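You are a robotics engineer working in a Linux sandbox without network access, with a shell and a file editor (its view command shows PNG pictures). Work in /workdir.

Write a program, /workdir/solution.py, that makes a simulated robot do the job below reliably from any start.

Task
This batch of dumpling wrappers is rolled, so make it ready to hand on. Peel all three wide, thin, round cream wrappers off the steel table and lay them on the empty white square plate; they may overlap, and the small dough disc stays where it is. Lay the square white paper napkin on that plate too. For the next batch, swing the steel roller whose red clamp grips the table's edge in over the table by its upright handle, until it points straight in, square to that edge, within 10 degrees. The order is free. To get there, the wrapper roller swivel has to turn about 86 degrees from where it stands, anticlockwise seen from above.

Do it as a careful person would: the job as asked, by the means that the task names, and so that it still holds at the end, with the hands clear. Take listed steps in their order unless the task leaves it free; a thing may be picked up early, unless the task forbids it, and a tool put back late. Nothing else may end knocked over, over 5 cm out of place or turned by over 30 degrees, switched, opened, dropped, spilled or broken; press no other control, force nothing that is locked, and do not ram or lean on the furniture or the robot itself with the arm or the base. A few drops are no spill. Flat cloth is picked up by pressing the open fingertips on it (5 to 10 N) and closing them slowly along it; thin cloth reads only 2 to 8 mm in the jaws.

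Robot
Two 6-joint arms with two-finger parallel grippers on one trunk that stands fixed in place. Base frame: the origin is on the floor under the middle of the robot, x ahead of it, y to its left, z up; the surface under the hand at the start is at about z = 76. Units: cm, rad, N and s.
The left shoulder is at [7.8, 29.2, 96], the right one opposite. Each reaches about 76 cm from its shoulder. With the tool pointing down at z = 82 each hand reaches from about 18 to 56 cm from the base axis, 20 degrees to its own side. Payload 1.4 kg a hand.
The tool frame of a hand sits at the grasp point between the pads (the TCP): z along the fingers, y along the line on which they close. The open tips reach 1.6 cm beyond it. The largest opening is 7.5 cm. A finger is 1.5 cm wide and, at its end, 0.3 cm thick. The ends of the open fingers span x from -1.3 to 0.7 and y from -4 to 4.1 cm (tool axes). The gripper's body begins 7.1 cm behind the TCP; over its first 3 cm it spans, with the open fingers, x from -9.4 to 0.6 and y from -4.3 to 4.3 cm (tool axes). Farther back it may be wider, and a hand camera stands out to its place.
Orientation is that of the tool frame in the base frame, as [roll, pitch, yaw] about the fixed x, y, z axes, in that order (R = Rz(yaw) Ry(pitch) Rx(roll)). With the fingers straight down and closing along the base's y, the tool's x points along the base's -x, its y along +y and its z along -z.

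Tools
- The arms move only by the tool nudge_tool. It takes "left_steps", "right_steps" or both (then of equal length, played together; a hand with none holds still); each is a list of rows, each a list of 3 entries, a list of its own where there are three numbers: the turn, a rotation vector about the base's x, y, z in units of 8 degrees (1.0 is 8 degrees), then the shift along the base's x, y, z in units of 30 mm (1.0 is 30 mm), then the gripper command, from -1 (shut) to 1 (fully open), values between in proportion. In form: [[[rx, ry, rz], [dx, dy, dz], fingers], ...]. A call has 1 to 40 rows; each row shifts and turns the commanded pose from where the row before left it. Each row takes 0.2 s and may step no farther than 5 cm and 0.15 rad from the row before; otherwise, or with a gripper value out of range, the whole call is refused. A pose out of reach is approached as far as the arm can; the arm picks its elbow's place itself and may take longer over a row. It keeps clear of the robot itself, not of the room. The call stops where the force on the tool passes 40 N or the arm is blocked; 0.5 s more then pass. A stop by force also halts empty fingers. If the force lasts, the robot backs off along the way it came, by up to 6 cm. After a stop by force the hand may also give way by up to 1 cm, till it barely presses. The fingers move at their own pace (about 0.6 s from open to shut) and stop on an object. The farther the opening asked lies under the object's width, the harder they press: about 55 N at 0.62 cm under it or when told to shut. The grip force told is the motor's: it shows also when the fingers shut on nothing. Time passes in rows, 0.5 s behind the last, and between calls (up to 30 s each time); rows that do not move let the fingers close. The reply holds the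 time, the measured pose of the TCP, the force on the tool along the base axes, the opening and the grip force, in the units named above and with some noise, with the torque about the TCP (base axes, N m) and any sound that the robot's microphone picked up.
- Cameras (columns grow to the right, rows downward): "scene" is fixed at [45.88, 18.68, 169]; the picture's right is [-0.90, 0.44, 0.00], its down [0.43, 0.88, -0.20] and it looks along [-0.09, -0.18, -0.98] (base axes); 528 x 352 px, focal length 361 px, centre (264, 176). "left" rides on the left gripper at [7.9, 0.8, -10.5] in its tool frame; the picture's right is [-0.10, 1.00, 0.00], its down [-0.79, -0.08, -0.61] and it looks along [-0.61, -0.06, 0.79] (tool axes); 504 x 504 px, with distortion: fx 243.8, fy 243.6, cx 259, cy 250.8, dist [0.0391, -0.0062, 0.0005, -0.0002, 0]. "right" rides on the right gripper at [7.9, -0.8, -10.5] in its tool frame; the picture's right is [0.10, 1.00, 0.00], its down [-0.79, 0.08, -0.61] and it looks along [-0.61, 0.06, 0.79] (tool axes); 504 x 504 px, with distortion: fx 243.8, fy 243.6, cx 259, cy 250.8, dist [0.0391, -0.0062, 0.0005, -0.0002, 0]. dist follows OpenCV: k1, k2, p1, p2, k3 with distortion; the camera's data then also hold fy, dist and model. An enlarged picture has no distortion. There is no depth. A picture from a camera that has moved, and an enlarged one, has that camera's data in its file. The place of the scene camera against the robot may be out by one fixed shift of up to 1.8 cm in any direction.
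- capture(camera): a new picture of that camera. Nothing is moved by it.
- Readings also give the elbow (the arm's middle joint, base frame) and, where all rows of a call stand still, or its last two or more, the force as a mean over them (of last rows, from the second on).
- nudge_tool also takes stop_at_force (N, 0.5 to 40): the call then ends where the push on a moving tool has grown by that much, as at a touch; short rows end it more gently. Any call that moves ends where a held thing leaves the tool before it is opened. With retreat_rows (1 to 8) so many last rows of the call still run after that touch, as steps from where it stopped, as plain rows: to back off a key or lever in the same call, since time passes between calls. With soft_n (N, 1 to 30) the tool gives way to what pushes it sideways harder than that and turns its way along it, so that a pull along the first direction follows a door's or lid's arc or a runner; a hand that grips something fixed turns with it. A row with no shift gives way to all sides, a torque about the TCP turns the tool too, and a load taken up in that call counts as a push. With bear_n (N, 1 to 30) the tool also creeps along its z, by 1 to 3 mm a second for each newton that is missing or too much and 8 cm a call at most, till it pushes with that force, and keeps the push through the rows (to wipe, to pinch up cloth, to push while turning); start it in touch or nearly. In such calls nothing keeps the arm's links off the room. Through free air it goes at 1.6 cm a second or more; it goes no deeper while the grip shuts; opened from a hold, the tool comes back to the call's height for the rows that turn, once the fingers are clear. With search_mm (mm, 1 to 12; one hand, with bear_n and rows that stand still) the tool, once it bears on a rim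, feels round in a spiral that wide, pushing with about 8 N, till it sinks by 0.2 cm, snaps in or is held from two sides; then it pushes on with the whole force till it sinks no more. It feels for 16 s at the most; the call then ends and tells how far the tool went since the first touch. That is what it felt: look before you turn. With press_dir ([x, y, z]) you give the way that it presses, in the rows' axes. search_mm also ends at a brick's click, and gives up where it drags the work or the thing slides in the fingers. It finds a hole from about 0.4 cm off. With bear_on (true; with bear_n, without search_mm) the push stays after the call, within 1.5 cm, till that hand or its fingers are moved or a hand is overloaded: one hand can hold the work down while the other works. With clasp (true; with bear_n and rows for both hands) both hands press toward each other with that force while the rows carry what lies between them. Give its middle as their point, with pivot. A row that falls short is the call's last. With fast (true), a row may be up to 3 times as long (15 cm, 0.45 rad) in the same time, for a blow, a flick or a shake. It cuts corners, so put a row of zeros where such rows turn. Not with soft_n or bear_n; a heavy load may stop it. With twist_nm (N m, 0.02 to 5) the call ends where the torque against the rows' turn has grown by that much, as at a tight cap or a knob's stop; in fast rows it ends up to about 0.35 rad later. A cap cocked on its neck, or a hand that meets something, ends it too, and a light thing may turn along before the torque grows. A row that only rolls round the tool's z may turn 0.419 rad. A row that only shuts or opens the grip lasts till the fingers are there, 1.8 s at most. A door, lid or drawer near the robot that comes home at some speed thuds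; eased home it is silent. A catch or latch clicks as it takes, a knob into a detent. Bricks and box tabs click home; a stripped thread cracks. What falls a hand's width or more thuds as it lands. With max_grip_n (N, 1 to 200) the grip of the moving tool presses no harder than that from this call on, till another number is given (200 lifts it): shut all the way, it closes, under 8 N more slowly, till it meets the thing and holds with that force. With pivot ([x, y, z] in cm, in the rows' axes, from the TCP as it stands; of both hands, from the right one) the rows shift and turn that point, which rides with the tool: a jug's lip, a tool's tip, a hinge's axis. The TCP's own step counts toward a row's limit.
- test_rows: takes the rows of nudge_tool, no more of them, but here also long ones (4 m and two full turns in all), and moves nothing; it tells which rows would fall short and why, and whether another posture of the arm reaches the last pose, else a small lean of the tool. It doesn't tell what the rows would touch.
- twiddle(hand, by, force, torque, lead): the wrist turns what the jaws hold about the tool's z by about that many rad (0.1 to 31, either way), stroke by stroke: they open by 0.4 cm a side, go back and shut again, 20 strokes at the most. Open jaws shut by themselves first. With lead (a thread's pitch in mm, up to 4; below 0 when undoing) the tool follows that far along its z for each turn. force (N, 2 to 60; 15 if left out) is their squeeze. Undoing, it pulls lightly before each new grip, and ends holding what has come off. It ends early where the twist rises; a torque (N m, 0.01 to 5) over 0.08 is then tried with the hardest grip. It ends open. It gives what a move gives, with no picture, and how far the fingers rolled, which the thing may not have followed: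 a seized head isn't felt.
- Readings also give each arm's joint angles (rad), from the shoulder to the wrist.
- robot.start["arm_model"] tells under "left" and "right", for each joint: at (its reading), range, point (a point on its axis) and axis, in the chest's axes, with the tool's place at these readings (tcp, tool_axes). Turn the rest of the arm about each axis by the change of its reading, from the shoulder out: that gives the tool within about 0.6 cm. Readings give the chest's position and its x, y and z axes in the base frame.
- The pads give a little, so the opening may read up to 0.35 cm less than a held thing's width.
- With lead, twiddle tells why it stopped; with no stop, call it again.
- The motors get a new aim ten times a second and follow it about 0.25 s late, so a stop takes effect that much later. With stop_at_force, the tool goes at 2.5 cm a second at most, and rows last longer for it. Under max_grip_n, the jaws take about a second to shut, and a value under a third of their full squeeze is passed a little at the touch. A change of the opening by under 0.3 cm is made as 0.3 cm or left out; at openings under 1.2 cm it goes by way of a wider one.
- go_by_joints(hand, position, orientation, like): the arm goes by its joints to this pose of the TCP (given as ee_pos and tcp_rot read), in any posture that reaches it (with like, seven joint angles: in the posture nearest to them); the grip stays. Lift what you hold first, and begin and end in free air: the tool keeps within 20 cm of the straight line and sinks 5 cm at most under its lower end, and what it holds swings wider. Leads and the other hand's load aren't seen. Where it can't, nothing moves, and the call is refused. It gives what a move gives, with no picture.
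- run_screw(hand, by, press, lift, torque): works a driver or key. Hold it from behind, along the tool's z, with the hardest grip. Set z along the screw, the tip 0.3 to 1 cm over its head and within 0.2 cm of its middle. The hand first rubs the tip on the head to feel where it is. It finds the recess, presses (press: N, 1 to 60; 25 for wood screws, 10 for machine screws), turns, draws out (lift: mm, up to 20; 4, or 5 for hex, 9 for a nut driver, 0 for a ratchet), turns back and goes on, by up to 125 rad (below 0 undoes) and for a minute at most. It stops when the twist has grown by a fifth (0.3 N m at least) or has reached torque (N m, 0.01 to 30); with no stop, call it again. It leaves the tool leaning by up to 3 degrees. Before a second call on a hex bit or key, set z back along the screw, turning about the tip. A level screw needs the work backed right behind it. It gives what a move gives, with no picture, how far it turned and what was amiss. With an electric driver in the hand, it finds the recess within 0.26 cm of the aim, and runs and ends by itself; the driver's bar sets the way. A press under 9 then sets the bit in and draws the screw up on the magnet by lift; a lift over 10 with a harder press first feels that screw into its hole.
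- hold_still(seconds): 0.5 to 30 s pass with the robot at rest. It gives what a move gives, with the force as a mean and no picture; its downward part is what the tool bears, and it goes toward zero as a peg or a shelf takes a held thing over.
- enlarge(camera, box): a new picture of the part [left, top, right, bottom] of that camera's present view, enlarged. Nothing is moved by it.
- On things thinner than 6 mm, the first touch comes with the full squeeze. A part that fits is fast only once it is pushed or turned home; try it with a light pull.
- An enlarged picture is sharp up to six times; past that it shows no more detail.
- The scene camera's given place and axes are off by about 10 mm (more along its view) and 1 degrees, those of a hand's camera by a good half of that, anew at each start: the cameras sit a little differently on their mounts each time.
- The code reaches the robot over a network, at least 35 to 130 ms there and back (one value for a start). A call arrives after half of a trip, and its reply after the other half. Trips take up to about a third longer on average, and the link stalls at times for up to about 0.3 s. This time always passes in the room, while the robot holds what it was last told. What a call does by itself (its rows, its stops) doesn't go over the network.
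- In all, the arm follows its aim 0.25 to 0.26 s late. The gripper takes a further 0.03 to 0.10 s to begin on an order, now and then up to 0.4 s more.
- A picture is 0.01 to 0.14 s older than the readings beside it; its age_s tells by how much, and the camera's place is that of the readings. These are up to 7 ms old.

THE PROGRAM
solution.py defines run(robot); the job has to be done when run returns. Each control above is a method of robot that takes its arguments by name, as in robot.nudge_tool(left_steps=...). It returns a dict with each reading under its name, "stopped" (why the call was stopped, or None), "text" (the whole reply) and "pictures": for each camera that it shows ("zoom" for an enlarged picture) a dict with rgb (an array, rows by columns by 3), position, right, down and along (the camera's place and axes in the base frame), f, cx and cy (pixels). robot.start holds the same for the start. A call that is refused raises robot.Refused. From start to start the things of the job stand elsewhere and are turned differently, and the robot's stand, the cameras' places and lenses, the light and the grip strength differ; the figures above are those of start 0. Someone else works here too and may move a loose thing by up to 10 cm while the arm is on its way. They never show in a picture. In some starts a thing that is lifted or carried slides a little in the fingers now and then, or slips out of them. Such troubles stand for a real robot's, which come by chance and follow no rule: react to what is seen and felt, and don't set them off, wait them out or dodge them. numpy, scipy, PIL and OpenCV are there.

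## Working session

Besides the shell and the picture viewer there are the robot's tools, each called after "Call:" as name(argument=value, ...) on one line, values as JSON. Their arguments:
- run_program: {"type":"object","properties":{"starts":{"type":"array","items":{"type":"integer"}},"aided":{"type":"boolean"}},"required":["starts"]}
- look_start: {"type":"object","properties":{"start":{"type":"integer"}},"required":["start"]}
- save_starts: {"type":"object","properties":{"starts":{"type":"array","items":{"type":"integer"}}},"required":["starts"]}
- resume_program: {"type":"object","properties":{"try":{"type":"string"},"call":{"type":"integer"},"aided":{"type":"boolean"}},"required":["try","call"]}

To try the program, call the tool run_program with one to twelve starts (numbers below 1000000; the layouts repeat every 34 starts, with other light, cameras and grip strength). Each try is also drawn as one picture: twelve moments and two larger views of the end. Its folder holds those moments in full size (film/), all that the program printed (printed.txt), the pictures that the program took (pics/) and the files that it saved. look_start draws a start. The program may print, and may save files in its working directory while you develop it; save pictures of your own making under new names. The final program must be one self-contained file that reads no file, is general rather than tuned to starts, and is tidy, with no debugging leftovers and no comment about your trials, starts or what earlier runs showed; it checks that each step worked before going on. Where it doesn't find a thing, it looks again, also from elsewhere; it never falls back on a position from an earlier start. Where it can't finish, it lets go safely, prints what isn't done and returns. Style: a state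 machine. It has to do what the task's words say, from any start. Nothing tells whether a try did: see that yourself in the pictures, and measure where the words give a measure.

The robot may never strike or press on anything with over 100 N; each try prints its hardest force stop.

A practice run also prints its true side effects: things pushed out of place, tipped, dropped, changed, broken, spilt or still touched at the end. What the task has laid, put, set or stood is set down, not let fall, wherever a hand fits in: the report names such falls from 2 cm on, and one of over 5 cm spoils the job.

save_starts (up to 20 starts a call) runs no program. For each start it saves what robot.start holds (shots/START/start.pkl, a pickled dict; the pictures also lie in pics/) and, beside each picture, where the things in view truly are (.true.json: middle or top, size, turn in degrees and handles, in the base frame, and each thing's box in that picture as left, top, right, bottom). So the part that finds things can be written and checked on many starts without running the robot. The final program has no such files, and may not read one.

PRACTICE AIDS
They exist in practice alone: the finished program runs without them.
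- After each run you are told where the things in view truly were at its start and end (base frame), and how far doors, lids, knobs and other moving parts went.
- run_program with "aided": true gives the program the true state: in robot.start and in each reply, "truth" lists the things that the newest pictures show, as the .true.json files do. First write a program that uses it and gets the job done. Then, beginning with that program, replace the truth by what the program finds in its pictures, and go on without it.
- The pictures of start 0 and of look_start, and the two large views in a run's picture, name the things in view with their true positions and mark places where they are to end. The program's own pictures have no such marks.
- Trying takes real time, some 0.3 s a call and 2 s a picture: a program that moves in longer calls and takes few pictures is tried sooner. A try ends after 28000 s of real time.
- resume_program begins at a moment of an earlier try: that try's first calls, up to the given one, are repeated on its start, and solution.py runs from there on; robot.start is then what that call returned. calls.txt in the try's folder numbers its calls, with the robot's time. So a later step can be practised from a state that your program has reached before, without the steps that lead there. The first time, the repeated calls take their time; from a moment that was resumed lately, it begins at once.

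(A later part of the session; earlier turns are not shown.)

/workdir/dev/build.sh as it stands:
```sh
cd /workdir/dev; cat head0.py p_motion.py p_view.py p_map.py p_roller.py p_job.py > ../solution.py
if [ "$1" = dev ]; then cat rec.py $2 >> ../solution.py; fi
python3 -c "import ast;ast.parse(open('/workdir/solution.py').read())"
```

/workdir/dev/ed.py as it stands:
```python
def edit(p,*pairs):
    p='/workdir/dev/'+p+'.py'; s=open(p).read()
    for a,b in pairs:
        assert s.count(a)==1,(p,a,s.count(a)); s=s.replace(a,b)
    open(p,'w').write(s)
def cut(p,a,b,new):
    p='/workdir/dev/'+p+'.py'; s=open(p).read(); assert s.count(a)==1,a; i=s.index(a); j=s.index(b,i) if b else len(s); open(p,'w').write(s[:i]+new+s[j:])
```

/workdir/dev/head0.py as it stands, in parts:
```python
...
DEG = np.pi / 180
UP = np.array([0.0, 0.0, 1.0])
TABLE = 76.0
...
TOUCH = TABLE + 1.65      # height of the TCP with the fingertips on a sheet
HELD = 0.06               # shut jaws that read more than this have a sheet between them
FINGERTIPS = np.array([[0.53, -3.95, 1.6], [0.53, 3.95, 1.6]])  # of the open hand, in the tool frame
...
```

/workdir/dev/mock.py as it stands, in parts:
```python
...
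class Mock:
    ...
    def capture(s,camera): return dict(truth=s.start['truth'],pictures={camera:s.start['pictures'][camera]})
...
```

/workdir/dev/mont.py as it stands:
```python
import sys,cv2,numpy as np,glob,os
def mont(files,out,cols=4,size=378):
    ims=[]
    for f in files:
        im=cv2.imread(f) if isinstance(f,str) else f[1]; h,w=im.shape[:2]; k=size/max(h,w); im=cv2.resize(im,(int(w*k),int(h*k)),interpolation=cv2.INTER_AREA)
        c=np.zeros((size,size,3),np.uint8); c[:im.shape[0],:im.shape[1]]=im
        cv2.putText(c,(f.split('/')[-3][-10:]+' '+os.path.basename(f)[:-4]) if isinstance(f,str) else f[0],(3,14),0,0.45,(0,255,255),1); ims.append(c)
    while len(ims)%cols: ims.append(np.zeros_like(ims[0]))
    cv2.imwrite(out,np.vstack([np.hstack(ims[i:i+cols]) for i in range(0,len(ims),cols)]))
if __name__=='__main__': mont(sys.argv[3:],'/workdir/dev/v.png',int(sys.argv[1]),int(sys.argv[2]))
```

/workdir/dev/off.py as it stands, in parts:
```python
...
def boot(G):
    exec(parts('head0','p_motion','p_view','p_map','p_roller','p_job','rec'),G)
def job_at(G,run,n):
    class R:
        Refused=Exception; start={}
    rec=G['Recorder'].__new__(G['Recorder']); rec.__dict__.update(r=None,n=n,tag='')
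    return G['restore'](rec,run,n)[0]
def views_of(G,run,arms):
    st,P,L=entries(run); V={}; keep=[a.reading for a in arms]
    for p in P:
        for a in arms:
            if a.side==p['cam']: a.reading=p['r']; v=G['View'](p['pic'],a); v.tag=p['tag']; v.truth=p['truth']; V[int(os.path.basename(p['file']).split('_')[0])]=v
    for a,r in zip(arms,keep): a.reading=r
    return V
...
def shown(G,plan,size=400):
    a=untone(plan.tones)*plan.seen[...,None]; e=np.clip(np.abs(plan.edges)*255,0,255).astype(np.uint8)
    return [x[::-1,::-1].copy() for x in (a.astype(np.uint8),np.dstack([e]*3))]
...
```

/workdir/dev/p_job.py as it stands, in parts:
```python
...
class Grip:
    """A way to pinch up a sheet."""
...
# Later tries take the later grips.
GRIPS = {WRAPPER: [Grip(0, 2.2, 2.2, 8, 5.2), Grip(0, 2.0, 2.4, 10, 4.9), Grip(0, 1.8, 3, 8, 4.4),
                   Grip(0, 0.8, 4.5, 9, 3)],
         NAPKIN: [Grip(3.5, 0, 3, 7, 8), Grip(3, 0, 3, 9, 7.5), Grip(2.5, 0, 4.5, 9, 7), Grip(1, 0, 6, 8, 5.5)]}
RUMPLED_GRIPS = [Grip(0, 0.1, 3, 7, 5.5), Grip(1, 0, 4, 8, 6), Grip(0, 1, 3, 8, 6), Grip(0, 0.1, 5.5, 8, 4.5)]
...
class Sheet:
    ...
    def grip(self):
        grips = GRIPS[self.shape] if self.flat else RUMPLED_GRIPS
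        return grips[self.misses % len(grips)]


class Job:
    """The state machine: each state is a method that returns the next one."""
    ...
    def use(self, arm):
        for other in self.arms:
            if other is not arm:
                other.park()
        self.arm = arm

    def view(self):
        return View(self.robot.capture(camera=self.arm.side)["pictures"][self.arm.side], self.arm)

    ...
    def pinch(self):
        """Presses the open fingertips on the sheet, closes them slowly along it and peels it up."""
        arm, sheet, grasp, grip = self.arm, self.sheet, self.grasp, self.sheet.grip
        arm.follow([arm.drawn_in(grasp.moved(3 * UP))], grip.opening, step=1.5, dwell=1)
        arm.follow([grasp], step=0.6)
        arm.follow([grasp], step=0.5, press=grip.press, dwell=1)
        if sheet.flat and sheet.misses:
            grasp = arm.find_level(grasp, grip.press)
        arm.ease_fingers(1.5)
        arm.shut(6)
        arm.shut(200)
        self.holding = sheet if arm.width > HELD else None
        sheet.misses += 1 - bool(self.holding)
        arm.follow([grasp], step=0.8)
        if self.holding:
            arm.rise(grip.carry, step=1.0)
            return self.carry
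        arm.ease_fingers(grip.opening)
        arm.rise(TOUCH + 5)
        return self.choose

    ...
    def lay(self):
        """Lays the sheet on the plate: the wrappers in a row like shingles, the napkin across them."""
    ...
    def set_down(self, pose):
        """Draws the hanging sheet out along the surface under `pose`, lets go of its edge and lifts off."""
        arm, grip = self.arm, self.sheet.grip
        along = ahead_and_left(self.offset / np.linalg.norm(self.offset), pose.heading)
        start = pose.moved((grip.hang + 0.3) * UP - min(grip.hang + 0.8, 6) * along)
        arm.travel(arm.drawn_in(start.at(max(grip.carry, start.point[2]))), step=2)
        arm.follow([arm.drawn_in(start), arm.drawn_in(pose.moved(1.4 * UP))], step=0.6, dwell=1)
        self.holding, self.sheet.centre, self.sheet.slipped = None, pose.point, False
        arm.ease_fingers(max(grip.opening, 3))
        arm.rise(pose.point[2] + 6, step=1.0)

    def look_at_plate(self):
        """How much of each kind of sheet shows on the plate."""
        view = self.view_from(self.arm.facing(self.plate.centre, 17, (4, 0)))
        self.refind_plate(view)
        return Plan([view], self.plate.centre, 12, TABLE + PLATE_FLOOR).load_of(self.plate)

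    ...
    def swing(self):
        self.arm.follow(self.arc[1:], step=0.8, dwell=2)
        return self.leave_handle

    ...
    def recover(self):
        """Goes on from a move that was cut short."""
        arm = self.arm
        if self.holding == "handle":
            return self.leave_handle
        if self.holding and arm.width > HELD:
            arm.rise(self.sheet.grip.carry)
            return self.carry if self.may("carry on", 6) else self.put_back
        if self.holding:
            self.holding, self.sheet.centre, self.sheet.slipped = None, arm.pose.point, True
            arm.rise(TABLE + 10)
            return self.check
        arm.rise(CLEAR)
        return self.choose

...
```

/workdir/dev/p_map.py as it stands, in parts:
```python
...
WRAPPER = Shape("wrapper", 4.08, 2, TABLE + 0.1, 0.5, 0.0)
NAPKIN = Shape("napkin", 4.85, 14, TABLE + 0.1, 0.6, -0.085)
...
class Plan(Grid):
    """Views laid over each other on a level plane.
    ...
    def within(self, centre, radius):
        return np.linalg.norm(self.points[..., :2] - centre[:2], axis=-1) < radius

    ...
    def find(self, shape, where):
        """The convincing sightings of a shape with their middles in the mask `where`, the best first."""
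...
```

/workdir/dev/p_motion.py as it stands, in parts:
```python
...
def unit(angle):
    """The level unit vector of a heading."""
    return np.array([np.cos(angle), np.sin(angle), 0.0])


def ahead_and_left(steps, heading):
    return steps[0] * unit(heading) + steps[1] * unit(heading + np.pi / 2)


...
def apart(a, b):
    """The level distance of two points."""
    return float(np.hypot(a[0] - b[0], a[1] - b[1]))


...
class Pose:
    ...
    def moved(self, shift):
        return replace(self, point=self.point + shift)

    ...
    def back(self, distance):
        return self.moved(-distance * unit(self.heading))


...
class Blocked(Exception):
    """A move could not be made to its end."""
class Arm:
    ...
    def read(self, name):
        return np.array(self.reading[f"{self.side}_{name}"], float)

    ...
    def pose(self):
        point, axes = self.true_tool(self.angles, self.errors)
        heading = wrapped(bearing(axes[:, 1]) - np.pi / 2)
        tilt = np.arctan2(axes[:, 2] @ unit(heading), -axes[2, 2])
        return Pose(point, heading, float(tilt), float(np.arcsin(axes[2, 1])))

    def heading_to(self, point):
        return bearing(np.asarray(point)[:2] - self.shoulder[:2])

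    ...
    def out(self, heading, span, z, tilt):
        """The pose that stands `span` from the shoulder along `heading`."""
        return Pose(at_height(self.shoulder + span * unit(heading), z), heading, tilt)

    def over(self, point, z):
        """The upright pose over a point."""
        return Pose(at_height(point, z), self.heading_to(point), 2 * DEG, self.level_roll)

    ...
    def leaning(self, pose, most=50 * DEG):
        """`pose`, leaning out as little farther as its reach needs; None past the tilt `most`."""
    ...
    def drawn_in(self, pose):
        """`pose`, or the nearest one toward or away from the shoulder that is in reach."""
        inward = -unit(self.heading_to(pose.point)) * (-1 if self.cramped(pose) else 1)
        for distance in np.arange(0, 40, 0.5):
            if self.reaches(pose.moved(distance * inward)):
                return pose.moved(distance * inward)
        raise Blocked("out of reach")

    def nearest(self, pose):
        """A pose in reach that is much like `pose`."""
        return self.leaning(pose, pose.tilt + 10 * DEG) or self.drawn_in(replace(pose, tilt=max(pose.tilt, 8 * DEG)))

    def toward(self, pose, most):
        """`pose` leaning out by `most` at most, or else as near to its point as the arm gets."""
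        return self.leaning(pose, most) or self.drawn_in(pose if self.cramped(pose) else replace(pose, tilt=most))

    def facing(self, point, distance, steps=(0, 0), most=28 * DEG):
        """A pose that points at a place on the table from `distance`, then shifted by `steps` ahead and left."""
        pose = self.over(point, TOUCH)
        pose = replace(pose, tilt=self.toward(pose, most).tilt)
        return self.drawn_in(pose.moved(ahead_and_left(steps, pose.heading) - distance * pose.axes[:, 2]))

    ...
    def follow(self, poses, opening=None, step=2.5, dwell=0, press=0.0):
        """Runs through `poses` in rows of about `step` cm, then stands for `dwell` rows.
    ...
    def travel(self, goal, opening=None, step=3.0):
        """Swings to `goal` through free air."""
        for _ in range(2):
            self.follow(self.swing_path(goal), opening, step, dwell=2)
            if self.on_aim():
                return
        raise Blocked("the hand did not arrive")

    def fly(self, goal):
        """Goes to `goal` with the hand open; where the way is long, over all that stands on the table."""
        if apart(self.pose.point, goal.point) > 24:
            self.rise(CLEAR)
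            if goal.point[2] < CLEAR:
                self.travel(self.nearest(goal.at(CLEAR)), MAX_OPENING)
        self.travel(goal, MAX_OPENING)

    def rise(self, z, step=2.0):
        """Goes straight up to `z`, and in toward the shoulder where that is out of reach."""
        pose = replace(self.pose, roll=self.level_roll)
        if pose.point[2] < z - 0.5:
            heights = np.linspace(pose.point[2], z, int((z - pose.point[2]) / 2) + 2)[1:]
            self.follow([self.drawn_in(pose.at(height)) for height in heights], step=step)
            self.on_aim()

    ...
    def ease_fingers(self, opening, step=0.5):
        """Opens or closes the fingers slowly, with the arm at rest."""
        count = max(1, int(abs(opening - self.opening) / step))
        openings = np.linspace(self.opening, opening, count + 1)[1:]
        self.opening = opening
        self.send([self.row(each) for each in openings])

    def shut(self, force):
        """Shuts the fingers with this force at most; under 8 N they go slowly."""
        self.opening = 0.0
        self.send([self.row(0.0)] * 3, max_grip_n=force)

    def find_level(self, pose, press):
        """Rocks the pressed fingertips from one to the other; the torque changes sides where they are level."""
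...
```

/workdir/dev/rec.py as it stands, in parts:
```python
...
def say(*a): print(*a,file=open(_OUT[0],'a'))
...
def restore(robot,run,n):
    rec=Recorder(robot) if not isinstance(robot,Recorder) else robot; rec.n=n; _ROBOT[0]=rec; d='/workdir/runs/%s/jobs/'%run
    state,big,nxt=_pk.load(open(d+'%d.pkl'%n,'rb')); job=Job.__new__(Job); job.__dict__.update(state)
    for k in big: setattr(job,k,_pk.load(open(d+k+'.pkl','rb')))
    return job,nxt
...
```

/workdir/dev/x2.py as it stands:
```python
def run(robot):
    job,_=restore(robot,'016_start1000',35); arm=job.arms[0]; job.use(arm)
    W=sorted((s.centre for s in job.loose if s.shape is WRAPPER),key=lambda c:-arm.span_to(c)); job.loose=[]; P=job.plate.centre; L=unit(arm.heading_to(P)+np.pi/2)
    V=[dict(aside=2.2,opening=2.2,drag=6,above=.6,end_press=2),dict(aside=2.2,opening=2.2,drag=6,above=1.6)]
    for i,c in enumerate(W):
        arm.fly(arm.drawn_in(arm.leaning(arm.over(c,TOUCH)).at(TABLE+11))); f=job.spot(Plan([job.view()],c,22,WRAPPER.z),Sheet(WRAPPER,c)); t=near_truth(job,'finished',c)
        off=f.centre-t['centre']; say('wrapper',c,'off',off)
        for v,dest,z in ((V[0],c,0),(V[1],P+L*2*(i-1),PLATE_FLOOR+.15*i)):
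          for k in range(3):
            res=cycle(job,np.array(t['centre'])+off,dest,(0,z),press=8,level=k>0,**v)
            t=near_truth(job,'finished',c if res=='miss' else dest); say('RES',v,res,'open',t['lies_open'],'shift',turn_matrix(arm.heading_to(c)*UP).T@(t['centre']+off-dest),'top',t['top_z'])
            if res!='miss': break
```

```bash
cd /workdir/dev; python3 -c "
from ed import *
edit('p_motion',('return self.drawn_in(pose.moved(ahead_and_left(steps, pose.heading)','return self.nearest(pose.moved(ahead_and_left(steps, pose.heading)'))"; sh build.sh dev
cat > show.sh <<'E'
cd /workdir; for d in runs/$1*; do echo "== $d"; grep -v "^   " $d/out.txt | grep -v "^lay.*-> check\|^swing.*leave\|^finish" | sed 's/ -> / >/; s/ flat True//; s/  */ /g' | cut -c1-${2:-170}; done
E
```

```text
(no output)
```

Call:
run_program(starts=[1040,1043])

```text
start 1040: the program ran to its end; ended at 336 s after 178 calls; force stops 0; side effects: none; picture: runs/019_start1040/film.png
truly, at the start (base frame, cm): finished dumpling wrapper middle [59.0, 26.0, 76.1], its own corners [[56.2, 28.9, 76.1], [56.2, 23.3, 76.1], [61.9, 23.0, 76.1], [61.8, 28.8, 76.1]], 100% lying open; plate of wrappers middle [48.4, 10.8, 77.0], turned 6.0 degrees; finished dumpling wrapper middle [47.0, 26.0, 76.1], its own corners [[44.1, 28.9, 76.1], [44.2, 23.2, 76.1], [50.0, 23.0, 76.1], [49.9, 28.9, 76.1]], 100% lying open; finished dumpling wrapper middle [65.0, 14.0, 76.1], its own corners [[62.2, 17.0, 76.1], [61.9, 11.1, 76.1], [68.1, 11.5, 76.1], [68.0, 16.8, 76.1]], 100% lying open; paper napkin middle [65.0, -3.0, 76.1], its own corners [[58.9, 0.5, 76.0], [60.9, -8.7, 76.0], [70.5, -6.9, 76.0], [68.7, 2.4, 76.1]], 100% lying open; wrapper roller swivel middle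 [37.6, -17.1, 78.1], turned to 0.0 degrees (shut 0.0, open 360.0); wrapper roller middle [39.1, -30.6, 78.0], turned to 0.0 degrees (shut 0.0, open 360.0); wrapper roller handle middle [40.8, -43.0, 81.7], turned to -0.0 degrees (shut 0.0, open 30.0); dough disc middle [45.0, -9.0, 76.5]; dough piece middle [70.2, -22.9, 77.2]
truly, at the end (base frame, cm): finished dumpling wrapper middle [43.7, 11.4, 77.2], its own corners [[40.2, 13.1, 77.7], [42.2, 8.0, 77.6], [47.3, 9.6, 77.2], [45.4, 15.0, 77.0]], 100% lying open; plate of wrappers middle [48.4, 10.8, 77.0], turned 6.0 degrees; finished dumpling wrapper middle [47.1, 9.5, 77.2], its own corners [[43.5, 11.5, 77.2], [45.0, 6.5, 77.0], [50.6, 7.3, 76.9], [49.2, 12.8, 77.1]], 100% lying open; finished dumpling wrapper middle [48.1, 12.4, 76.9], its own corners [[46.0, 15.8, 76.9], [44.6, 10.2, 76.9], [50.7, 9.4, 77.0], [51.7, 14.4, 76.9]], 100% lying open; paper napkin middle [47.1, 11.6, 77.8], its own corners [[41.4, 9.9, 77.7], [44.9, 6.2, 77.9], [53.3, 10.6, 78.2], [47.2, 17.8, 77.2]], 84% lying open; wrapper roller swivel middle [38.1, -16.6, 78.1], turned to 83.8 degrees (shut 0.0, open 360.0)
truly, parts that move: wrapper roller swivel turns from 0 (shut) to 360 (open) degrees: 0 at the start, -3.9 to 83.8 on the way, 83.8 at the end; wrapper roller turns from 0 (shut) to 360 (open) degrees: 0 at the start, -1031.6 to 49.2 on the way, -1031.6 at the end; wrapper roller handle turns from 0 (shut) to 30 (open) degrees: -0 at the start, -0 to -0 on the way, -0 at the end
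Done.

start 1043: the program ran to its end; ended at 371 s after 221 calls; force stops 0; side effects: none; picture: runs/019_start1043/film.png
truly, at the start (base frame, cm): finished dumpling wrapper middle [23.3, 67.2, 76.1], its own corners [[19.3, 67.2, 76.1], [23.3, 63.3, 76.1], [27.5, 67.1, 76.1], [23.4, 71.1, 76.1]], 100% lying open; plate of wrappers middle [25.5, 41.4, 77.0], turned -129.0 degrees; finished dumpling wrapper middle [14.8, 58.7, 76.1], its own corners [[10.7, 58.7, 76.1], [14.8, 54.7, 76.1], [19.1, 58.7, 76.1], [14.8, 62.7, 76.1]], 100% lying open; finished dumpling wrapper middle [36.1, 62.9, 76.1], its own corners [[32.0, 63.1, 76.1], [35.9, 58.7, 76.1], [40.0, 63.4, 76.1], [36.2, 67.1, 76.1]], 100% lying open; paper napkin middle [48.1, 51.0, 76.1], its own corners [[41.3, 49.1, 76.0], [49.2, 44.0, 76.0], [54.7, 52.1, 76.0], [46.9, 57.3, 76.1]], 100% lying open; wrapper roller swivel middle [38.7, 21.6, 78.1], turned to 0.0 degrees (shut 0.0, open 360.0); dough disc middle [38.2, 32.5, 76.5]; wrapper roller middle [49.2, 13.1, 78.0], turned to 0.0 degrees (shut 0.0, open 360.0); wrapper roller handle middle [59.3, 5.5, 81.7], turned to -0.0 degrees (shut 0.0, open 30.0); dough piece middle [48.0, 62.1, 77.2]; dough piece middle [55.2, 59.5, 77.2]
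truly, at the end (base frame, cm): plate of wrappers middle [25.5, 41.4, 77.0], turned -129.0 degrees; paper napkin middle [25.1, 41.2, 78.4], its own corners [[19.6, 38.6, 77.9], [25.7, 35.1, 79.4], [31.2, 43.0, 80.4], [23.2, 46.4, 77.1]], 82% lying open; wrapper roller swivel middle [38.7, 22.2, 78.1], turned to 84.8 degrees (shut 0.0, open 360.0); dough disc middle [38.2, 32.5, 76.5]; wrapper roller middle [48.1, 31.9, 78.0], turned to -1067.1 degrees (shut 0.0, open 360.0); dough piece middle [48.0, 62.1, 77.2]; wrapper roller handle middle [56.5, 41.3, 81.7], turned to -0.0 degrees (shut 0.0, open 30.0); dough piece middle [43.3, 72.8, 77.1]; dough piece middle [55.2, 59.5, 77.2]; dough piece middle [52.0, 65.6, 77.2]; dough piece middle [42.1, 75.7, 77.2]; dough piece middle [51.7, 68.9, 77.3]; dough piece middle [45.9, 74.3, 77.2]; dough piece middle [56.0, 62.9, 77.2]; dough piece middle [58.5, 57.9, 77.2]; dough piece middle [59.0, 62.0, 77.2]
truly, parts that move: wrapper roller swivel turns from 0 (shut) to 360 (open) degrees: 0 at the start, -1.9 to 84.8 on the way, 84.8 at the end; wrapper roller turns from 0 (shut) to 360 (open) degrees: 0 at the start, -1067.1 to 24.3 on the way, -1067.1 at the end; wrapper roller handle turns from 0 (shut) to 30 (open) degrees: -0 at the start, -0 to -0 on the way, -0 at the end
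Done.
```

```bash
cd /workdir; sh dev/show.sh 019
```

```text
== runs/019_start1040
survey #0 t56 l >choose loose [('w', [65.4, 14.4]), ('w', [59.5, 26.5]), ('w', [47.5, 26.8]), ('n', [64.8, -2.7])] plate [48.7 11.33] roller -89.4 cast [0.18 0.12]
look #34 t71 l >pinch wrapper [65.82 14.56] tilt 36
pinch #38 t94 l >choose w 2.18 level 0.00
look #47 t101 l >pinch wrapper [66.77 14.91] tilt 39
pinch #51 t128 l >carry w 0.22 level 0.26
carry #67 t133 l >lay w 0.22 plate [48.93 11.11] e0.85 s0.68
check #73 t145 l >choose load [49, 0] laid [1]
look #75 t150 l >pinch wrapper [59.73 26.77] tilt 22
pinch #79 t165 l >choose w 2.18 level 0.26
look #88 t169 l >pinch wrapper [59.65 28.41] tilt 21
pinch #92 t192 l >carry w 0.06 level 0.86
carry #108 t196 l >recover w 0.06 plate [48.85 11.35] e0.84 s0.85
recover #109 t197 l >check 
check #110 t200 l >choose load [78, 0] laid [2]
look #114 t205 l >pinch wrapper [47.51 26.71] tilt 2
pinch #118 t218 l >carry w 0.25 level 0.86
carry #126 t220 l >lay w 0.25 plate [49.02 11.32] e0.83 s0.69
check #132 t232 l >choose load [99, 9] laid [3]
look #136 t257 r >pinch napkin [65.18 -2.71] tilt 36
pinch #145 t273 r >carry w 0.17 level 0.00
carry #153 t277 r >lay w 0.17 plate [48.78 11.53] e0.84 s0.67
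check #159 t288 r >choose load [29, 52] laid [3, 1]
find_handle #161 t297 r >grip_handle roller -83.5
grip_handle #165 t307 r >swing w 3.11 off [-1.12 0.07 0.05] tilt 40
leave_handle #171 t327 r >choose roller 0.5
find_handle #174 t330 r >choose roller 0.3
== runs/019_start1043
survey #0 t54 l >choose loose [('w', [36.3, 63.3]), ('w', [14.7, 59.1]), ('w', [23.4, 67.8]), ('n', [48.1, 51.0])] plate [25.65 41.6 ] roller -40.6 cast [0.07 0.06]
look #34 t72 l >pinch wrapper [36.25 63.36] tilt 2
pinch #39 t86 l >carry w 0.25 level 0.00
carry #47 t91 l >lay w 0.25 plate [26.21 41.59] e0.83 s0.72
check #53 t103 l >choose load [36, 0] laid [1]
look #55 t113 l >pinch wrapper [23.45 67.76] tilt 2
pinch #61 t131 l >choose w 2.21 level 0.00
look #70 t136 l >pinch wrapper [23.05 68.07] tilt 2
pinch #74 t158 l >choose w 2.37 level 1.30
look #91 t164 l >pinch wrapper [24.1 67.41] tilt 2
pinch #95 t185 l >carry w 0.30 level 1.31
carry #111 t190 l >lay w 0.30 plate [26.2 41.68] e0.86 s0.72
check #117 t201 l >choose load [44, 0] laid [2]
look #119 t206 l >pinch wrapper [14.97 59.37] tilt 2
pinch #123 t218 l >choose w 2.19 level 1.31
look #132 t223 l >pinch wrapper [15.27 59.23] tilt 2
pinch #136 t244 l >choose w 2.37 level 1.46
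look #153 t248 l >pinch wrapper [15.82 58.74] tilt 2
pinch #157 t269 l >carry w 0.18 level 1.47
carry #173 t272 l >lay w 0.16 plate [26.15 41.63] e0.85 s0.72
check #179 t283 l >choose load [60, 0] laid [3]
look #181 t294 l >pinch napkin [48.15 51.02] tilt 2
pinch #189 t309 l >carry w 0.18 level 1.47
carry #197 t314 l >lay w 0.18 plate [26.05 41.67] e0.75 s0.75
check #203 t326 l >choose load [0, 87] laid [3, 1]
find_handle #205 t332 l >grip_handle roller -83.8
grip_handle #208 t343 l >swing w 3.13 off [-0.28 -0.45 0.31] tilt 40
leave_handle #214 t363 l >choose roller -0.3
find_handle #217 t366 l >choose roller 1.9
```

```bash
cd /workdir/dev
cat > x3.py <<'E'

def near_truth(job,name,p,cam=None):
    r=job.robot.capture(camera=cam or job.arm.side); T=[t for t in r['truth'] if name in t['name']]
    return min(T,key=lambda t:apart(t['centre'],p)) if T else None
def trial(job,c,side,opening,press,speed,droll,tilt):
    arm=job.arm
    g=arm.leaning(replace(arm.over(c,TOUCH),tilt=tilt*DEG)); g=g.back(np.sin(g.tilt)); L=unit(g.heading+np.pi/2); g=g.moved(side*(3.2-opening/2)*L); g=replace(g,roll=g.roll+droll*DEG)
    arm.follow([g.moved(2*UP)],opening,step=1.5,dwell=1); arm.follow([g],step=0.7); arm.follow([g],step=0.5,press=press,dwell=1)
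    F=arm.read('force')[2]; M=arm.read('moment')@unit(g.heading); r=arm.pose.roll/DEG
    if speed=='step': arm.ease_fingers(1.5,.35)
    if speed=='slow': arm.shut(6)
    if speed=='rock':
        arm.follow([replace(g,roll=g.roll+1.5*DEG)],press=press); arm.follow([replace(g,roll=g.roll+a*DEG) for a in(.5,-.5,-1.5,-.5,.5)],0,press=press)
    arm.shut(200); w=arm.width
    t=near_truth(job,'finished',c)
    arm.follow([g],step=.8,press=3); arm.ease_fingers(opening+.8,1); arm.follow([g.moved(4*UP)],step=1.2)
    return w,t,L,'F %.1f M %.2f r %.2f'%(F,M,r)
def run(robot):
    job,_=restore(robot,'019_start1043',34); arm=job.arms[0]; job.use(arm); rng=np.random.default_rng(SEED)
    W=[s.centre for s in job.loose if s.shape is WRAPPER]; job.loose=[]
    for i,c in enumerate(W):
        arm.fly(arm.facing(c,7)); f=Plan([job.view()],c,12,WRAPPER.z); f=f.find(WRAPPER,f.within(c,5))[0]; t=near_truth(job,'finished',c); off=f.centre-t['centre']
        g=arm.leaning(arm.over(f.centre,TOUCH)); arm.follow([g.moved(2*UP)],5.5,dwell=1); arm.follow([g],step=.7); arm.follow([g],press=8,dwell=1); arm.find_level(g,8); arm.follow([g.moved(4*UP)]); say('level',arm.level_roll/DEG)
        for k in range(COUNT):
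            t=near_truth(job,'finished',t['centre']); p=np.array(t['centre'])+off; p[2]=76.1
            if t['lies_open']<.8: break
            v={a:b[rng.integers(len(b))] for a,b in FACT.items()}; side=np.sign((p-c)@unit(arm.heading_to(c)+np.pi/2)+rng.normal()*.5)
            try: w,u,L,x=trial(job,p,side,**v)
            except Blocked as e: say('blocked',e); arm.ease_fingers(3); arm.rise(82); continue
            say('T',i,'top0 %.1f'%t['top_z'],*v.values(),'side %d'%side,'w %.2f top %.1f shift %.1f'%(w,u['top_z'],(np.array(u['centre'])-t['centre'])@L),x)
SEED=0; COUNT=18
FACT=dict(opening=[2.2,3.0],press=[6,12],speed=['fast','step','slow'],droll=[-1.2,0,1.2],tilt=[2,18])
E
sh build.sh dev x3.py
```

```text
(no output)
```

Call:
resume_program(try="runs/019_start1043", call=34, aided=true)

```text
start 1043: the program ran to its end; ended at 886 s after 569 calls; force stops 0; side effects: none; picture: runs/020_start1043/film.png
truly, at the start (base frame, cm): finished dumpling wrapper middle [23.3, 67.2, 76.1], its own corners [[19.3, 67.2, 76.1], [23.3, 63.3, 76.1], [27.5, 67.1, 76.1], [23.4, 71.1, 76.1]], 100% lying open; plate of wrappers middle [25.5, 41.4, 77.0], turned -129.0 degrees; finished dumpling wrapper middle [14.8, 58.7, 76.1], its own corners [[10.7, 58.7, 76.1], [14.8, 54.7, 76.1], [19.1, 58.7, 76.1], [14.8, 62.7, 76.1]], 100% lying open; finished dumpling wrapper middle [36.1, 62.9, 76.1], its own corners [[32.0, 63.1, 76.1], [35.9, 58.7, 76.1], [40.0, 63.4, 76.1], [36.2, 67.1, 76.1]], 100% lying open; paper napkin middle [48.1, 51.0, 76.1], its own corners [[41.3, 49.1, 76.0], [49.2, 44.0, 76.0], [54.7, 52.1, 76.0], [46.9, 57.3, 76.1]], 100% lying open; wrapper roller swivel middle [38.7, 21.6, 78.1], turned to 0.0 degrees (shut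 0.0, open 360.0); dough disc middle [38.2, 32.5, 76.5]; wrapper roller middle [49.2, 13.1, 78.0], turned to 0.0 degrees (shut 0.0, open 360.0); wrapper roller handle middle [59.3, 5.5, 81.7], turned to -0.0 degrees (shut 0.0, open 30.0); dough piece middle [48.0, 62.1, 77.2]; dough piece middle [55.2, 59.5, 77.2]
truly, at the end (base frame, cm): finished dumpling wrapper middle [20.8, 63.0, 76.3], its own corners [[17.5, 62.3, 76.2], [21.1, 59.3, 76.1], [24.5, 63.9, 76.1], [20.7, 66.6, 76.8]], 93% lying open; plate of wrappers middle [25.5, 41.4, 77.0], turned -129.0 degrees; finished dumpling wrapper middle [11.3, 57.3, 76.2], its own corners [[8.6, 54.2, 76.1], [14.2, 54.9, 76.2], [13.8, 60.6, 76.1], [8.7, 59.8, 76.2]], 100% lying open; finished dumpling wrapper middle [33.1, 58.2, 76.3], its own corners [[29.4, 56.8, 76.3], [34.4, 54.4, 76.1], [36.6, 60.1, 76.4], [32.2, 61.9, 76.2]], 100% lying open; paper napkin middle [48.1, 51.0, 76.1], its own corners [[41.3, 49.1, 76.0], [49.2, 44.0, 76.0], [54.7, 52.1, 76.0], [46.9, 57.3, 76.1]], 100% lying open; wrapper roller swivel middle [38.7, 21.6, 78.1], turned to 0.0 degrees (shut 0.0, open 360.0); dough piece middle [43.3, 72.8, 77.1]; dough piece middle [42.1, 75.7, 77.2]; dough piece middle [45.9, 74.3, 77.2]; dough piece middle [48.0, 62.1, 77.2]; dough piece middle [51.7, 68.9, 77.3]; dough piece middle [53.2, 72.9, 77.3]; dough piece middle [54.4, 70.0, 77.1]; dough piece middle [55.2, 59.5, 77.2]; dough disc middle [38.2, 32.5, 76.5]; dough piece middle [56.3, 67.6, 77.1]
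truly, parts that move: wrapper roller swivel turns from 0 (shut) to 360 (open) degrees: 0 at the start, 0 to 0 on the way, 0 at the end; wrapper roller turns from 0 (shut) to 360 (open) degrees: 0 at the start, 0 to 0 on the way, 0 at the end; wrapper roller handle turns from 0 (shut) to 30 (open) degrees: -0 at the start, -0 to -0 on the way, -0 at the end
```

```bash
cd /workdir; d=$(ls -d runs/* | tail -1); echo $d; grep -v "^   " $d/out.txt | cut -c1-130
```

```text
runs/020_start1043
level 0.9008600991330279
T 0 top0 76.1 3.0 12 step -1.2 2 side 1 w 0.23 top 77.9 shift 0.8 F 14.3 M 0.21 r 0.15
T 0 top0 77.5 2.2 6 slow 0 18 side 1 w 0.23 top 77.6 shift 0.7 F 9.0 M 0.06 r 0.94
T 0 top0 76.7 3.0 12 step 0 18 side 1 w 0.23 top 77.5 shift 0.7 F 16.2 M 0.06 r 1.06
T 0 top0 76.6 3.0 12 fast 0 18 side 1 w 0.30 top 78.0 shift 0.8 F 14.4 M 0.12 r 0.98
T 0 top0 76.8 3.0 12 slow -1.2 2 side 1 w 0.25 top 77.8 shift 1.0 F 12.6 M 0.23 r 0.27
T 0 top0 77.2 3.0 6 fast 0 2 side 1 w 0.30 top 77.6 shift 0.7 F 9.0 M 0.11 r 0.84
T 0 top0 76.8 2.2 6 fast 1.2 18 side 1 w 0.30 top 77.7 shift 0.5 F 9.6 M -0.07 r 1.73
T 0 top0 76.9 3.0 12 step 0 18 side 1 w 0.25 top 77.6 shift 0.5 F 15.7 M -0.11 r 1.33
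T 0 top0 76.7 2.2 12 slow 0 18 side 1 w 0.23 top 77.5 shift 0.5 F 15.7 M -0.04 r 1.12
T 0 top0 76.7 3.0 12 fast 0 18 side 1 w 0.30 top 77.5 shift 0.7 F 15.9 M 0.04 r 0.88
T 0 top0 76.7 2.2 6 step 0 18 side 1 w 0.23 top 77.3 shift 0.7 F 10.7 M 0.02 r 1.09
T 0 top0 76.6 3.0 12 step 1.2 18 side 1 w 0.25 top 77.6 shift 0.5 F 14.7 M -0.16 r 1.84
T 0 top0 77.0 3.0 12 step 0 18 side 1 w 0.25 top 77.5 shift 0.4 F 15.4 M -0.16 r 1.12
T 0 top0 76.6 2.2 6 fast 1.2 18 side 1 w 0.18 top 77.4 shift 0.5 F 10.7 M -0.08 r 1.74
T 0 top0 76.9 2.2 12 step 1.2 2 side 1 w 0.23 top 77.5 shift 0.4 F 14.5 M -0.08 r 1.93
T 0 top0 77.1 2.2 6 fast 1.2 2 side 1 w 0.18 top 77.3 shift 0.6 F 8.3 M -0.06 r 2.27
T 0 top0 77.0 3.0 6 slow 1.2 18 side -1 w 0.23 top 77.5 shift -1.2 F 10.2 M -0.07 r 1.61
T 0 top0 77.0 2.2 12 step 1.2 2 side 1 w 0.23 top 77.6 shift 0.4 F 14.6 M -0.08 r 2.02
level 1.0370985340089278
T 1 top0 76.1 3.0 12 slow -1.2 18 side 1 w 0.00 top 76.1 shift 0.9 F 18.5 M 0.29 r 0.06
T 1 top0 76.1 3.0 12 slow -1.2 2 side -1 w 0.21 top 77.2 shift -0.5 F 16.5 M 0.28 r -0.23
T 1 top0 77.0 3.0 12 slow 1.2 2 side 1 w 0.25 top 77.4 shift 0.4 F 16.8 M -0.09 r 1.68
T 1 top0 77.1 2.2 6 step -1.2 2 side 1 w 0.21 top 77.2 shift 0.8 F 11.6 M 0.16 r 0.06
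T 1 top0 77.0 2.2 12 step 1.2 2 side 1 w 0.23 top 77.3 shift 0.4 F 16.3 M -0.14 r 1.74
T 1 top0 77.1 2.2 6 step 0 18 side 1 w 0.30 top 77.4 shift 0.6 F 13.0 M 0.02 r 1.17
T 1 top0 76.9 2.2 6 fast 1.2 18 side 1 w 0.23 top 77.3 shift 0.6 F 12.6 M -0.02 r 2.03
T 1 top0 77.0 3.0 6 fast -1.2 18 side 1 w 0.30 top 77.5 shift 0.6 F 13.2 M 0.08 r 0.21
T 1 top0 76.8 3.0 12 slow -1.2 2 side 1 w 0.25 top 77.6 shift 0.6 F 16.9 M 0.31 r -0.09
T 1 top0 76.8 3.0 12 slow 0 2 side 1 w 0.28 top 77.5 shift 0.6 F 16.7 M 0.22 r 0.80
T 1 top0 76.7 2.2 12 step 1.2 2 side 1 w 0.25 top 77.2 shift 0.5 F 17.7 M -0.05 r 1.72
T 1 top0 76.9 2.2 12 slow -1.2 18 side 1 w 0.25 top 77.2 shift 1.1 F 19.5 M 0.28 r 0.17
T 1 top0 76.8 2.2 12 step 0 2 side 1 w 0.30 top 77.1 shift 0.6 F 15.4 M 0.10 r 1.07
T 1 top0 76.7 3.0 12 slow -1.2 18 side 1 w 0.25 top 77.4 shift 1.0 F 15.4 M 0.31 r 0.21
T 1 top0 76.9 3.0 12 fast -1.2 2 side 1 w 0.25 top 77.4 shift 0.8 F 15.6 M 0.33 r -0.24
T 1 top0 76.8 3.0 12 slow -1.2 2 side 1 w 0.28 top 77.4 shift 0.7 F 15.4 M 0.26 r 0.27
T 1 top0 76.8 3.0 6 step 0 2 side 1 w 0.28 top 77.5 shift 0.6 F 10.4 M 0.17 r 0.53
T 1 top0 76.7 2.2 6 step 1.2 2 side 1 w 0.25 top 77.3 shift 0.4 F 10.8 M -0.07 r 1.72
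level 1.1545840600262878
T 2 top0 76.1 2.2 12 fast -1.2 2 side -1 w 0.00 top 76.1 shift -0.6 F 14.2 M 0.08 r 0.55
T 2 top0 76.1 2.2 12 step 1.2 18 side -1 w 0.00 top 76.1 shift -0.3 F 14.6 M -0.08 r 1.81
T 2 top0 76.1 2.2 12 step -1.2 2 side 1 w 0.00 top 76.1 shift 0.8 F 14.1 M 0.22 r 0.17
T 2 top0 76.1 2.2 12 step 1.2 18 side 1 w 0.00 top 76.1 shift 0.4 F 15.9 M -0.03 r 1.88
T 2 top0 76.1 2.2 12 fast 0 2 side -1 w 0.00 top 76.2 shift -0.3 F 13.8 M 0.08 r 1.12
T 2 top0 76.1 3.0 12 step -1.2 18 side 1 w 0.23 top 77.1 shift 0.8 F 15.4 M 0.27 r 0.18
T 2 top0 76.6 3.0 12 slow 0 18 side 1 w 0.28 top 78.1 shift 0.6 F 14.3 M 0.08 r 0.61
T 2 top0 76.9 3.0 6 step -1.2 2 side 1 w 0.28 top 77.7 shift 0.5 F 8.4 M 0.16 r -0.09
T 2 top0 77.1 3.0 6 slow 1.2 18 side 1 w 0.25 top 78.3 shift 0.6 F 9.9 M -0.08 r 1.84
T 2 top0 77.3 3.0 6 slow 0 2 side 1 w 0.28 top 78.1 shift 0.8 F 7.9 M 0.05 r 1.04
T 2 top0 76.9 2.2 6 fast 0 2 side 1 w 0.28 top 77.7 shift 0.6 F 9.2 M 0.11 r 0.84
T 2 top0 76.8 3.0 6 fast 1.2 2 side 1 w 0.30 top 78.2 shift 0.4 F 8.0 M -0.12 r 1.99
T 2 top0 77.1 3.0 12 fast 0 18 side 1 w 0.28 top 77.8 shift 0.8 F 15.2 M 0.01 r 1.08
T 2 top0 76.9 2.2 12 fast -1.2 2 side 1 w 0.28 top 77.7 shift 0.7 F 13.6 M 0.19 r -0.11
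T 2 top0 77.2 2.2 12 fast 1.2 18 side 1 w 0.30 top 77.9 shift 0.6 F 15.6 M -0.01 r 1.58
T 2 top0 77.2 3.0 12 slow 0 18 side 1 w 0.28 top 77.7 shift 0.7 F 15.9 M -0.03 r 1.11
T 2 top0 76.7 3.0 6 fast 1.2 2 side 1 w 0.30 top 77.5 shift 0.5 F 9.9 M -0.09 r 1.81
T 2 top0 77.1 3.0 12 step 1.2 18 side 1 w 0.28 top 77.5 shift 0.4 F 16.7 M -0.17 r 2.21
```

```bash
cd /workdir
cat > dev/t33.py <<'E'
from off import *
boot(globals()); G=globals()
import glob
out=[]
for run in sys.argv[1:]:
    run=os.path.basename(run); n=min(int(os.path.basename(f)[:-4]) for f in glob.glob('/workdir/runs/%s/jobs/[0-9]*.pkl'%run)); job=job_at(G,run,n); V=views_of(G,run,job.arms)
    row=[(run[-4:]+' %d'%k,shown(G,Plan([v],job.plate.centre,12,76.9,8))[0]) for k,v in V.items() if v.tag=='check'][:5]
    out+=row+[('',np.zeros((9,9,3),np.uint8))]*(5-len(row))
mont.mont(out,'/workdir/dev/v.png',5,192)
E
cd dev; python3 t33.py ../runs/019*
```

```text
(no output)
```

View /workdir/dev/v.png

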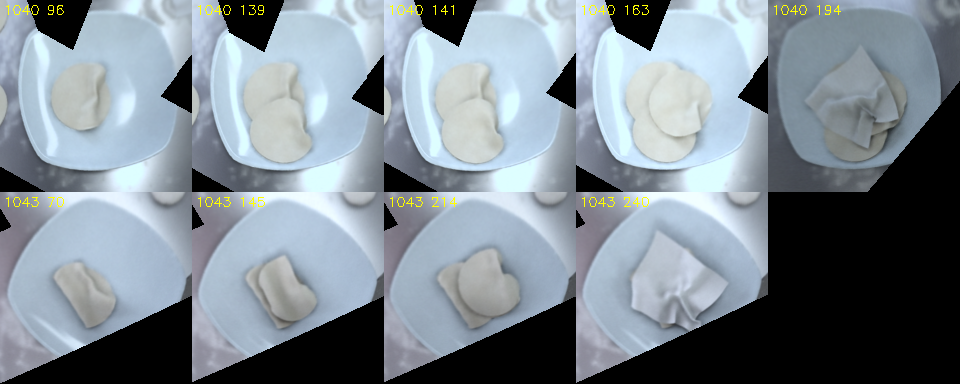

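```bash
cd /workdir/dev; python3 - <<'E'
from ed import *
edit('head0',("HELD = 0.06 ","HELD = 0.03 "))
cut('p_job',"GRIPS = {WRAPPER","         NAPKIN: [","""GRIPS = {WRAPPER: [Grip(0, 1.9, 2.9, 8, 4.6), Grip(0, 1.7, 3.3, 9, 4.2), Grip(0, 1.3, 4.2, 8, 3.4),
                   Grip(0, 0.5, 5.5, 8, 2.5)],
""")
edit('p_job',
("        arm.ease_fingers(1.5)\n        arm.shut(6)\n","        arm.ease_fingers(1.5, 0.35)\n"),
("min(grip.hang + 0.8, 6) * along","min(grip.hang + 3.5, 8) * along"),
("facing(self.plate.centre, 17, (4, 0))","facing(self.plate.centre, 18, (2, 0))"),
("        if sheet.flat and sheet.misses:\n","        if sheet.flat and sheet.misses >= 2:\n"),
("            arm.rise(TABLE + 10)\n","            arm.ease_fingers(3, 1)\n            arm.rise(TABLE + 10)\n"),
("        arm.ease_fingers(grip.opening)\n        arm.rise(TOUCH + 5)\n","        arm.follow([arm.drawn_in(grasp.moved(UP))], step=0.5)\n        arm.ease_fingers(grip.opening)\n        arm.rise(TOUCH + 5)\n"))
edit('p_motion',("Shuts the fingers with this force at most; under 8 N they go slowly.","Shuts the fingers with this force at most."))
E
cat > x4.py <<'E'

# deliberate drops part-way to the plate, once per sheet
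_carry=Job.carry; DROPS={}
def carry(self):
    arm,sheet=self.arm,self.sheet; key=(sheet.shape.name,self.laid[sheet.shape]); k=DROPS[key]=DROPS.get(key,0)+1
    if k<=PLAN.get(key,(0,))[0]:
        share=PLAN[key][k]; p=arm.pose; goal=p.point+share*(self.plate.centre-p.point); goal[2]=sheet.grip.carry
        arm.travel(arm.toward(arm.over(goal,goal[2]),43*DEG),step=2); arm.follow([arm.pose],1.6,dwell=2); say('DROP',key,arm.pose.point); arm.shut(200)
        raise Blocked('the held thing left the tool')
    return _carry(self)
carry.__name__='carry'; Job.carry=carry
PLAN={('wrapper',0):(1,.2),('wrapper',1):(1,.55),('wrapper',2):(1,.5),('napkin',0):(1,.2)}
E
sh build.sh dev x4.py
```

```text
(no output)
```

Call:
run_program(starts=[1040], aided=true)

```text
start 1040: the program ran to its end; ended at 561 s after 309 calls; force stops 0; side effects: none; picture: runs/021_start1040/film.png
truly, at the start (base frame, cm): finished dumpling wrapper middle [59.0, 26.0, 76.1], its own corners [[56.2, 28.9, 76.1], [56.2, 23.3, 76.1], [61.9, 23.0, 76.1], [61.8, 28.8, 76.1]], 100% lying open; plate of wrappers middle [48.4, 10.8, 77.0], turned 6.0 degrees; finished dumpling wrapper middle [47.0, 26.0, 76.1], its own corners [[44.1, 28.9, 76.1], [44.2, 23.2, 76.1], [50.0, 23.0, 76.1], [49.9, 28.9, 76.1]], 100% lying open; finished dumpling wrapper middle [65.0, 14.0, 76.1], its own corners [[62.2, 17.0, 76.1], [61.9, 11.1, 76.1], [68.1, 11.5, 76.1], [68.0, 16.8, 76.1]], 100% lying open; paper napkin middle [65.0, -3.0, 76.1], its own corners [[58.9, 0.5, 76.0], [60.9, -8.7, 76.0], [70.5, -6.9, 76.0], [68.7, 2.4, 76.1]], 100% lying open; wrapper roller swivel middle [37.6, -17.1, 78.1], turned to 0.0 degrees (shut 0.0, open 360.0); wrapper roller middle [39.1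, -30.6, 78.0], turned to 0.0 degrees (shut 0.0, open 360.0); wrapper roller handle middle [40.8, -43.0, 81.7], turned to -0.0 degrees (shut 0.0, open 30.0); dough disc middle [45.0, -9.0, 76.5]; dough piece middle [70.2, -22.9, 77.2]
truly, at the end (base frame, cm): finished dumpling wrapper middle [52.3, 18.3, 77.6], its own corners [[50.7, 21.8, 77.5], [48.8, 17.0, 77.1], [54.0, 15.0, 77.2], [55.8, 19.6, 77.8]], 99% lying open; plate of wrappers middle [48.4, 10.8, 77.0], turned 6.0 degrees; finished dumpling wrapper middle [47.1, 16.5, 77.6], its own corners [[44.4, 18.8, 77.9], [44.5, 15.1, 77.1], [49.9, 14.6, 76.9], [50.0, 18.0, 78.0]], 75% lying open; finished dumpling wrapper middle [47.3, 13.2, 77.1], its own corners [[45.2, 15.0, 76.9], [43.7, 13.0, 77.1], [49.8, 13.9, 76.9], [50.8, 13.5, 77.0]], 57% lying open; paper napkin middle [64.2, 0.9, 76.5], its own corners [[58.6, 3.5, 76.0], [60.7, -2.5, 77.7], [68.7, -3.7, 76.7], [68.1, 5.8, 76.4]], 84% lying open; wrapper roller swivel middle [38.1, -16.6, 78.1], turned to 84.2 degrees (shut 0.0, open 360.0)
truly, parts that move: wrapper roller swivel turns from 0 (shut) to 360 (open) degrees: 0 at the start, -3.4 to 84.2 on the way, 84.2 at the end; wrapper roller turns from 0 (shut) to 360 (open) degrees: 0 at the start, -1058.4 to 42.7 on the way, -1058.4 at the end; wrapper roller handle turns from 0 (shut) to 30 (open) degrees: -0 at the start, -0 to -0 on the way, -0 at the end
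Stopped in carry: the held thing left the tool
Stopped in carry: the held thing left the tool
Stopped in carry: the held thing left the tool
Stopped in carry: the held thing left the tool
Not done: 1 napkin(s) not seen on the plate.
```

```bash
cd /workdir; sh dev/show.sh 021
```

```text
== runs/021_start1040
survey #0 t56 l >choose loose [('w', [65.4, 14.5]), ('w', [59.5, 26.6]), ('w', [47.5, 26.8]), ('n', [64.9, -2.7])] plate [48.76 11.34] roller -89.4 cast [0.18 0.12]
look #34 t71 l >pinch wrapper [65.69 14.62] tilt 36
pinch #38 t87 l >carry w 0.25 level 0.00
DROP ('wrapper', 0) [61.85 13.11 86.39]
recover #48 t94 l >check 
check #49 t100 l >choose load [0, 23] laid []
look #54 t105 l >pinch wrapper [63.69 11.94] flat False tilt 36
pinch #58 t120 l >carry w 0.22 level 0.00
carry #65 t125 l >lay w 0.22 plate [48.88 11.14] e0.87 s0.72
check #72 t139 l >choose load [28, 16] laid [1]
look #74 t144 l >pinch wrapper [59.66 26.72] tilt 21
pinch #78 t158 l >choose w 2.94 level 0.00
look #87 t163 l >pinch wrapper [59.95 27.14] tilt 22
pinch #91 t176 l >carry w 0.22 level 0.00
DROP ('wrapper', 1) [53.43 18.29 83.07]
recover #101 t183 l >check 
check #103 t187 l >choose load [55, 13] laid [2]
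look #107 t192 l >pinch wrapper [47.43 26.7 ] tilt 2
pinch #111 t205 l >choose w 2.91 level 0.00
look #120 t211 l >pinch wrapper [47.17 25.63] tilt 2
pinch #124 t229 l >choose w 3.30 level 0.00
look #133 t234 l >pinch wrapper [47.07 26.27] tilt 2
pinch #137 t258 l >carry w 0.31 level 1.50
DROP ('wrapper', 2) [48.57 18.83 83.6 ]
recover #155 t266 l >check 
check #157 t270 l >choose load [80, 0] laid [3]
look #163 t295 r >pinch napkin [65.09 -2.63] tilt 36
pinch #172 t311 r >carry w 0.14 level 0.00
DROP ('napkin', 0) [58.96 -1.37 87.36]
recover #182 t317 r >check 
check #183 t328 r >choose load [75, 0] laid [3, 0]
choose #191 t328 r >survey 
survey #191 t383 l >choose loose [] plate [48.67 11.28] roller -89.4 cast [0.18 0.12]
choose #225 t383 l >survey 
survey #225 t449 l >choose loose [] plate [48.73 11.35] roller -89.4 cast [0.18 0.12]
choose #259 t449 l >survey 
survey #259 t511 l >choose loose [] plate [48.71 11.43] roller -89.4 cast [0.18 0.12]
find_handle #293 t522 r >grip_handle roller -83.5
grip_handle #296 t532 r >swing w 3.11 off [-0.95 0.02 -0.02] tilt 40
leave_handle #302 t552 r >choose roller 1.1
find_handle #305 t556 r >choose roller 0.7
```

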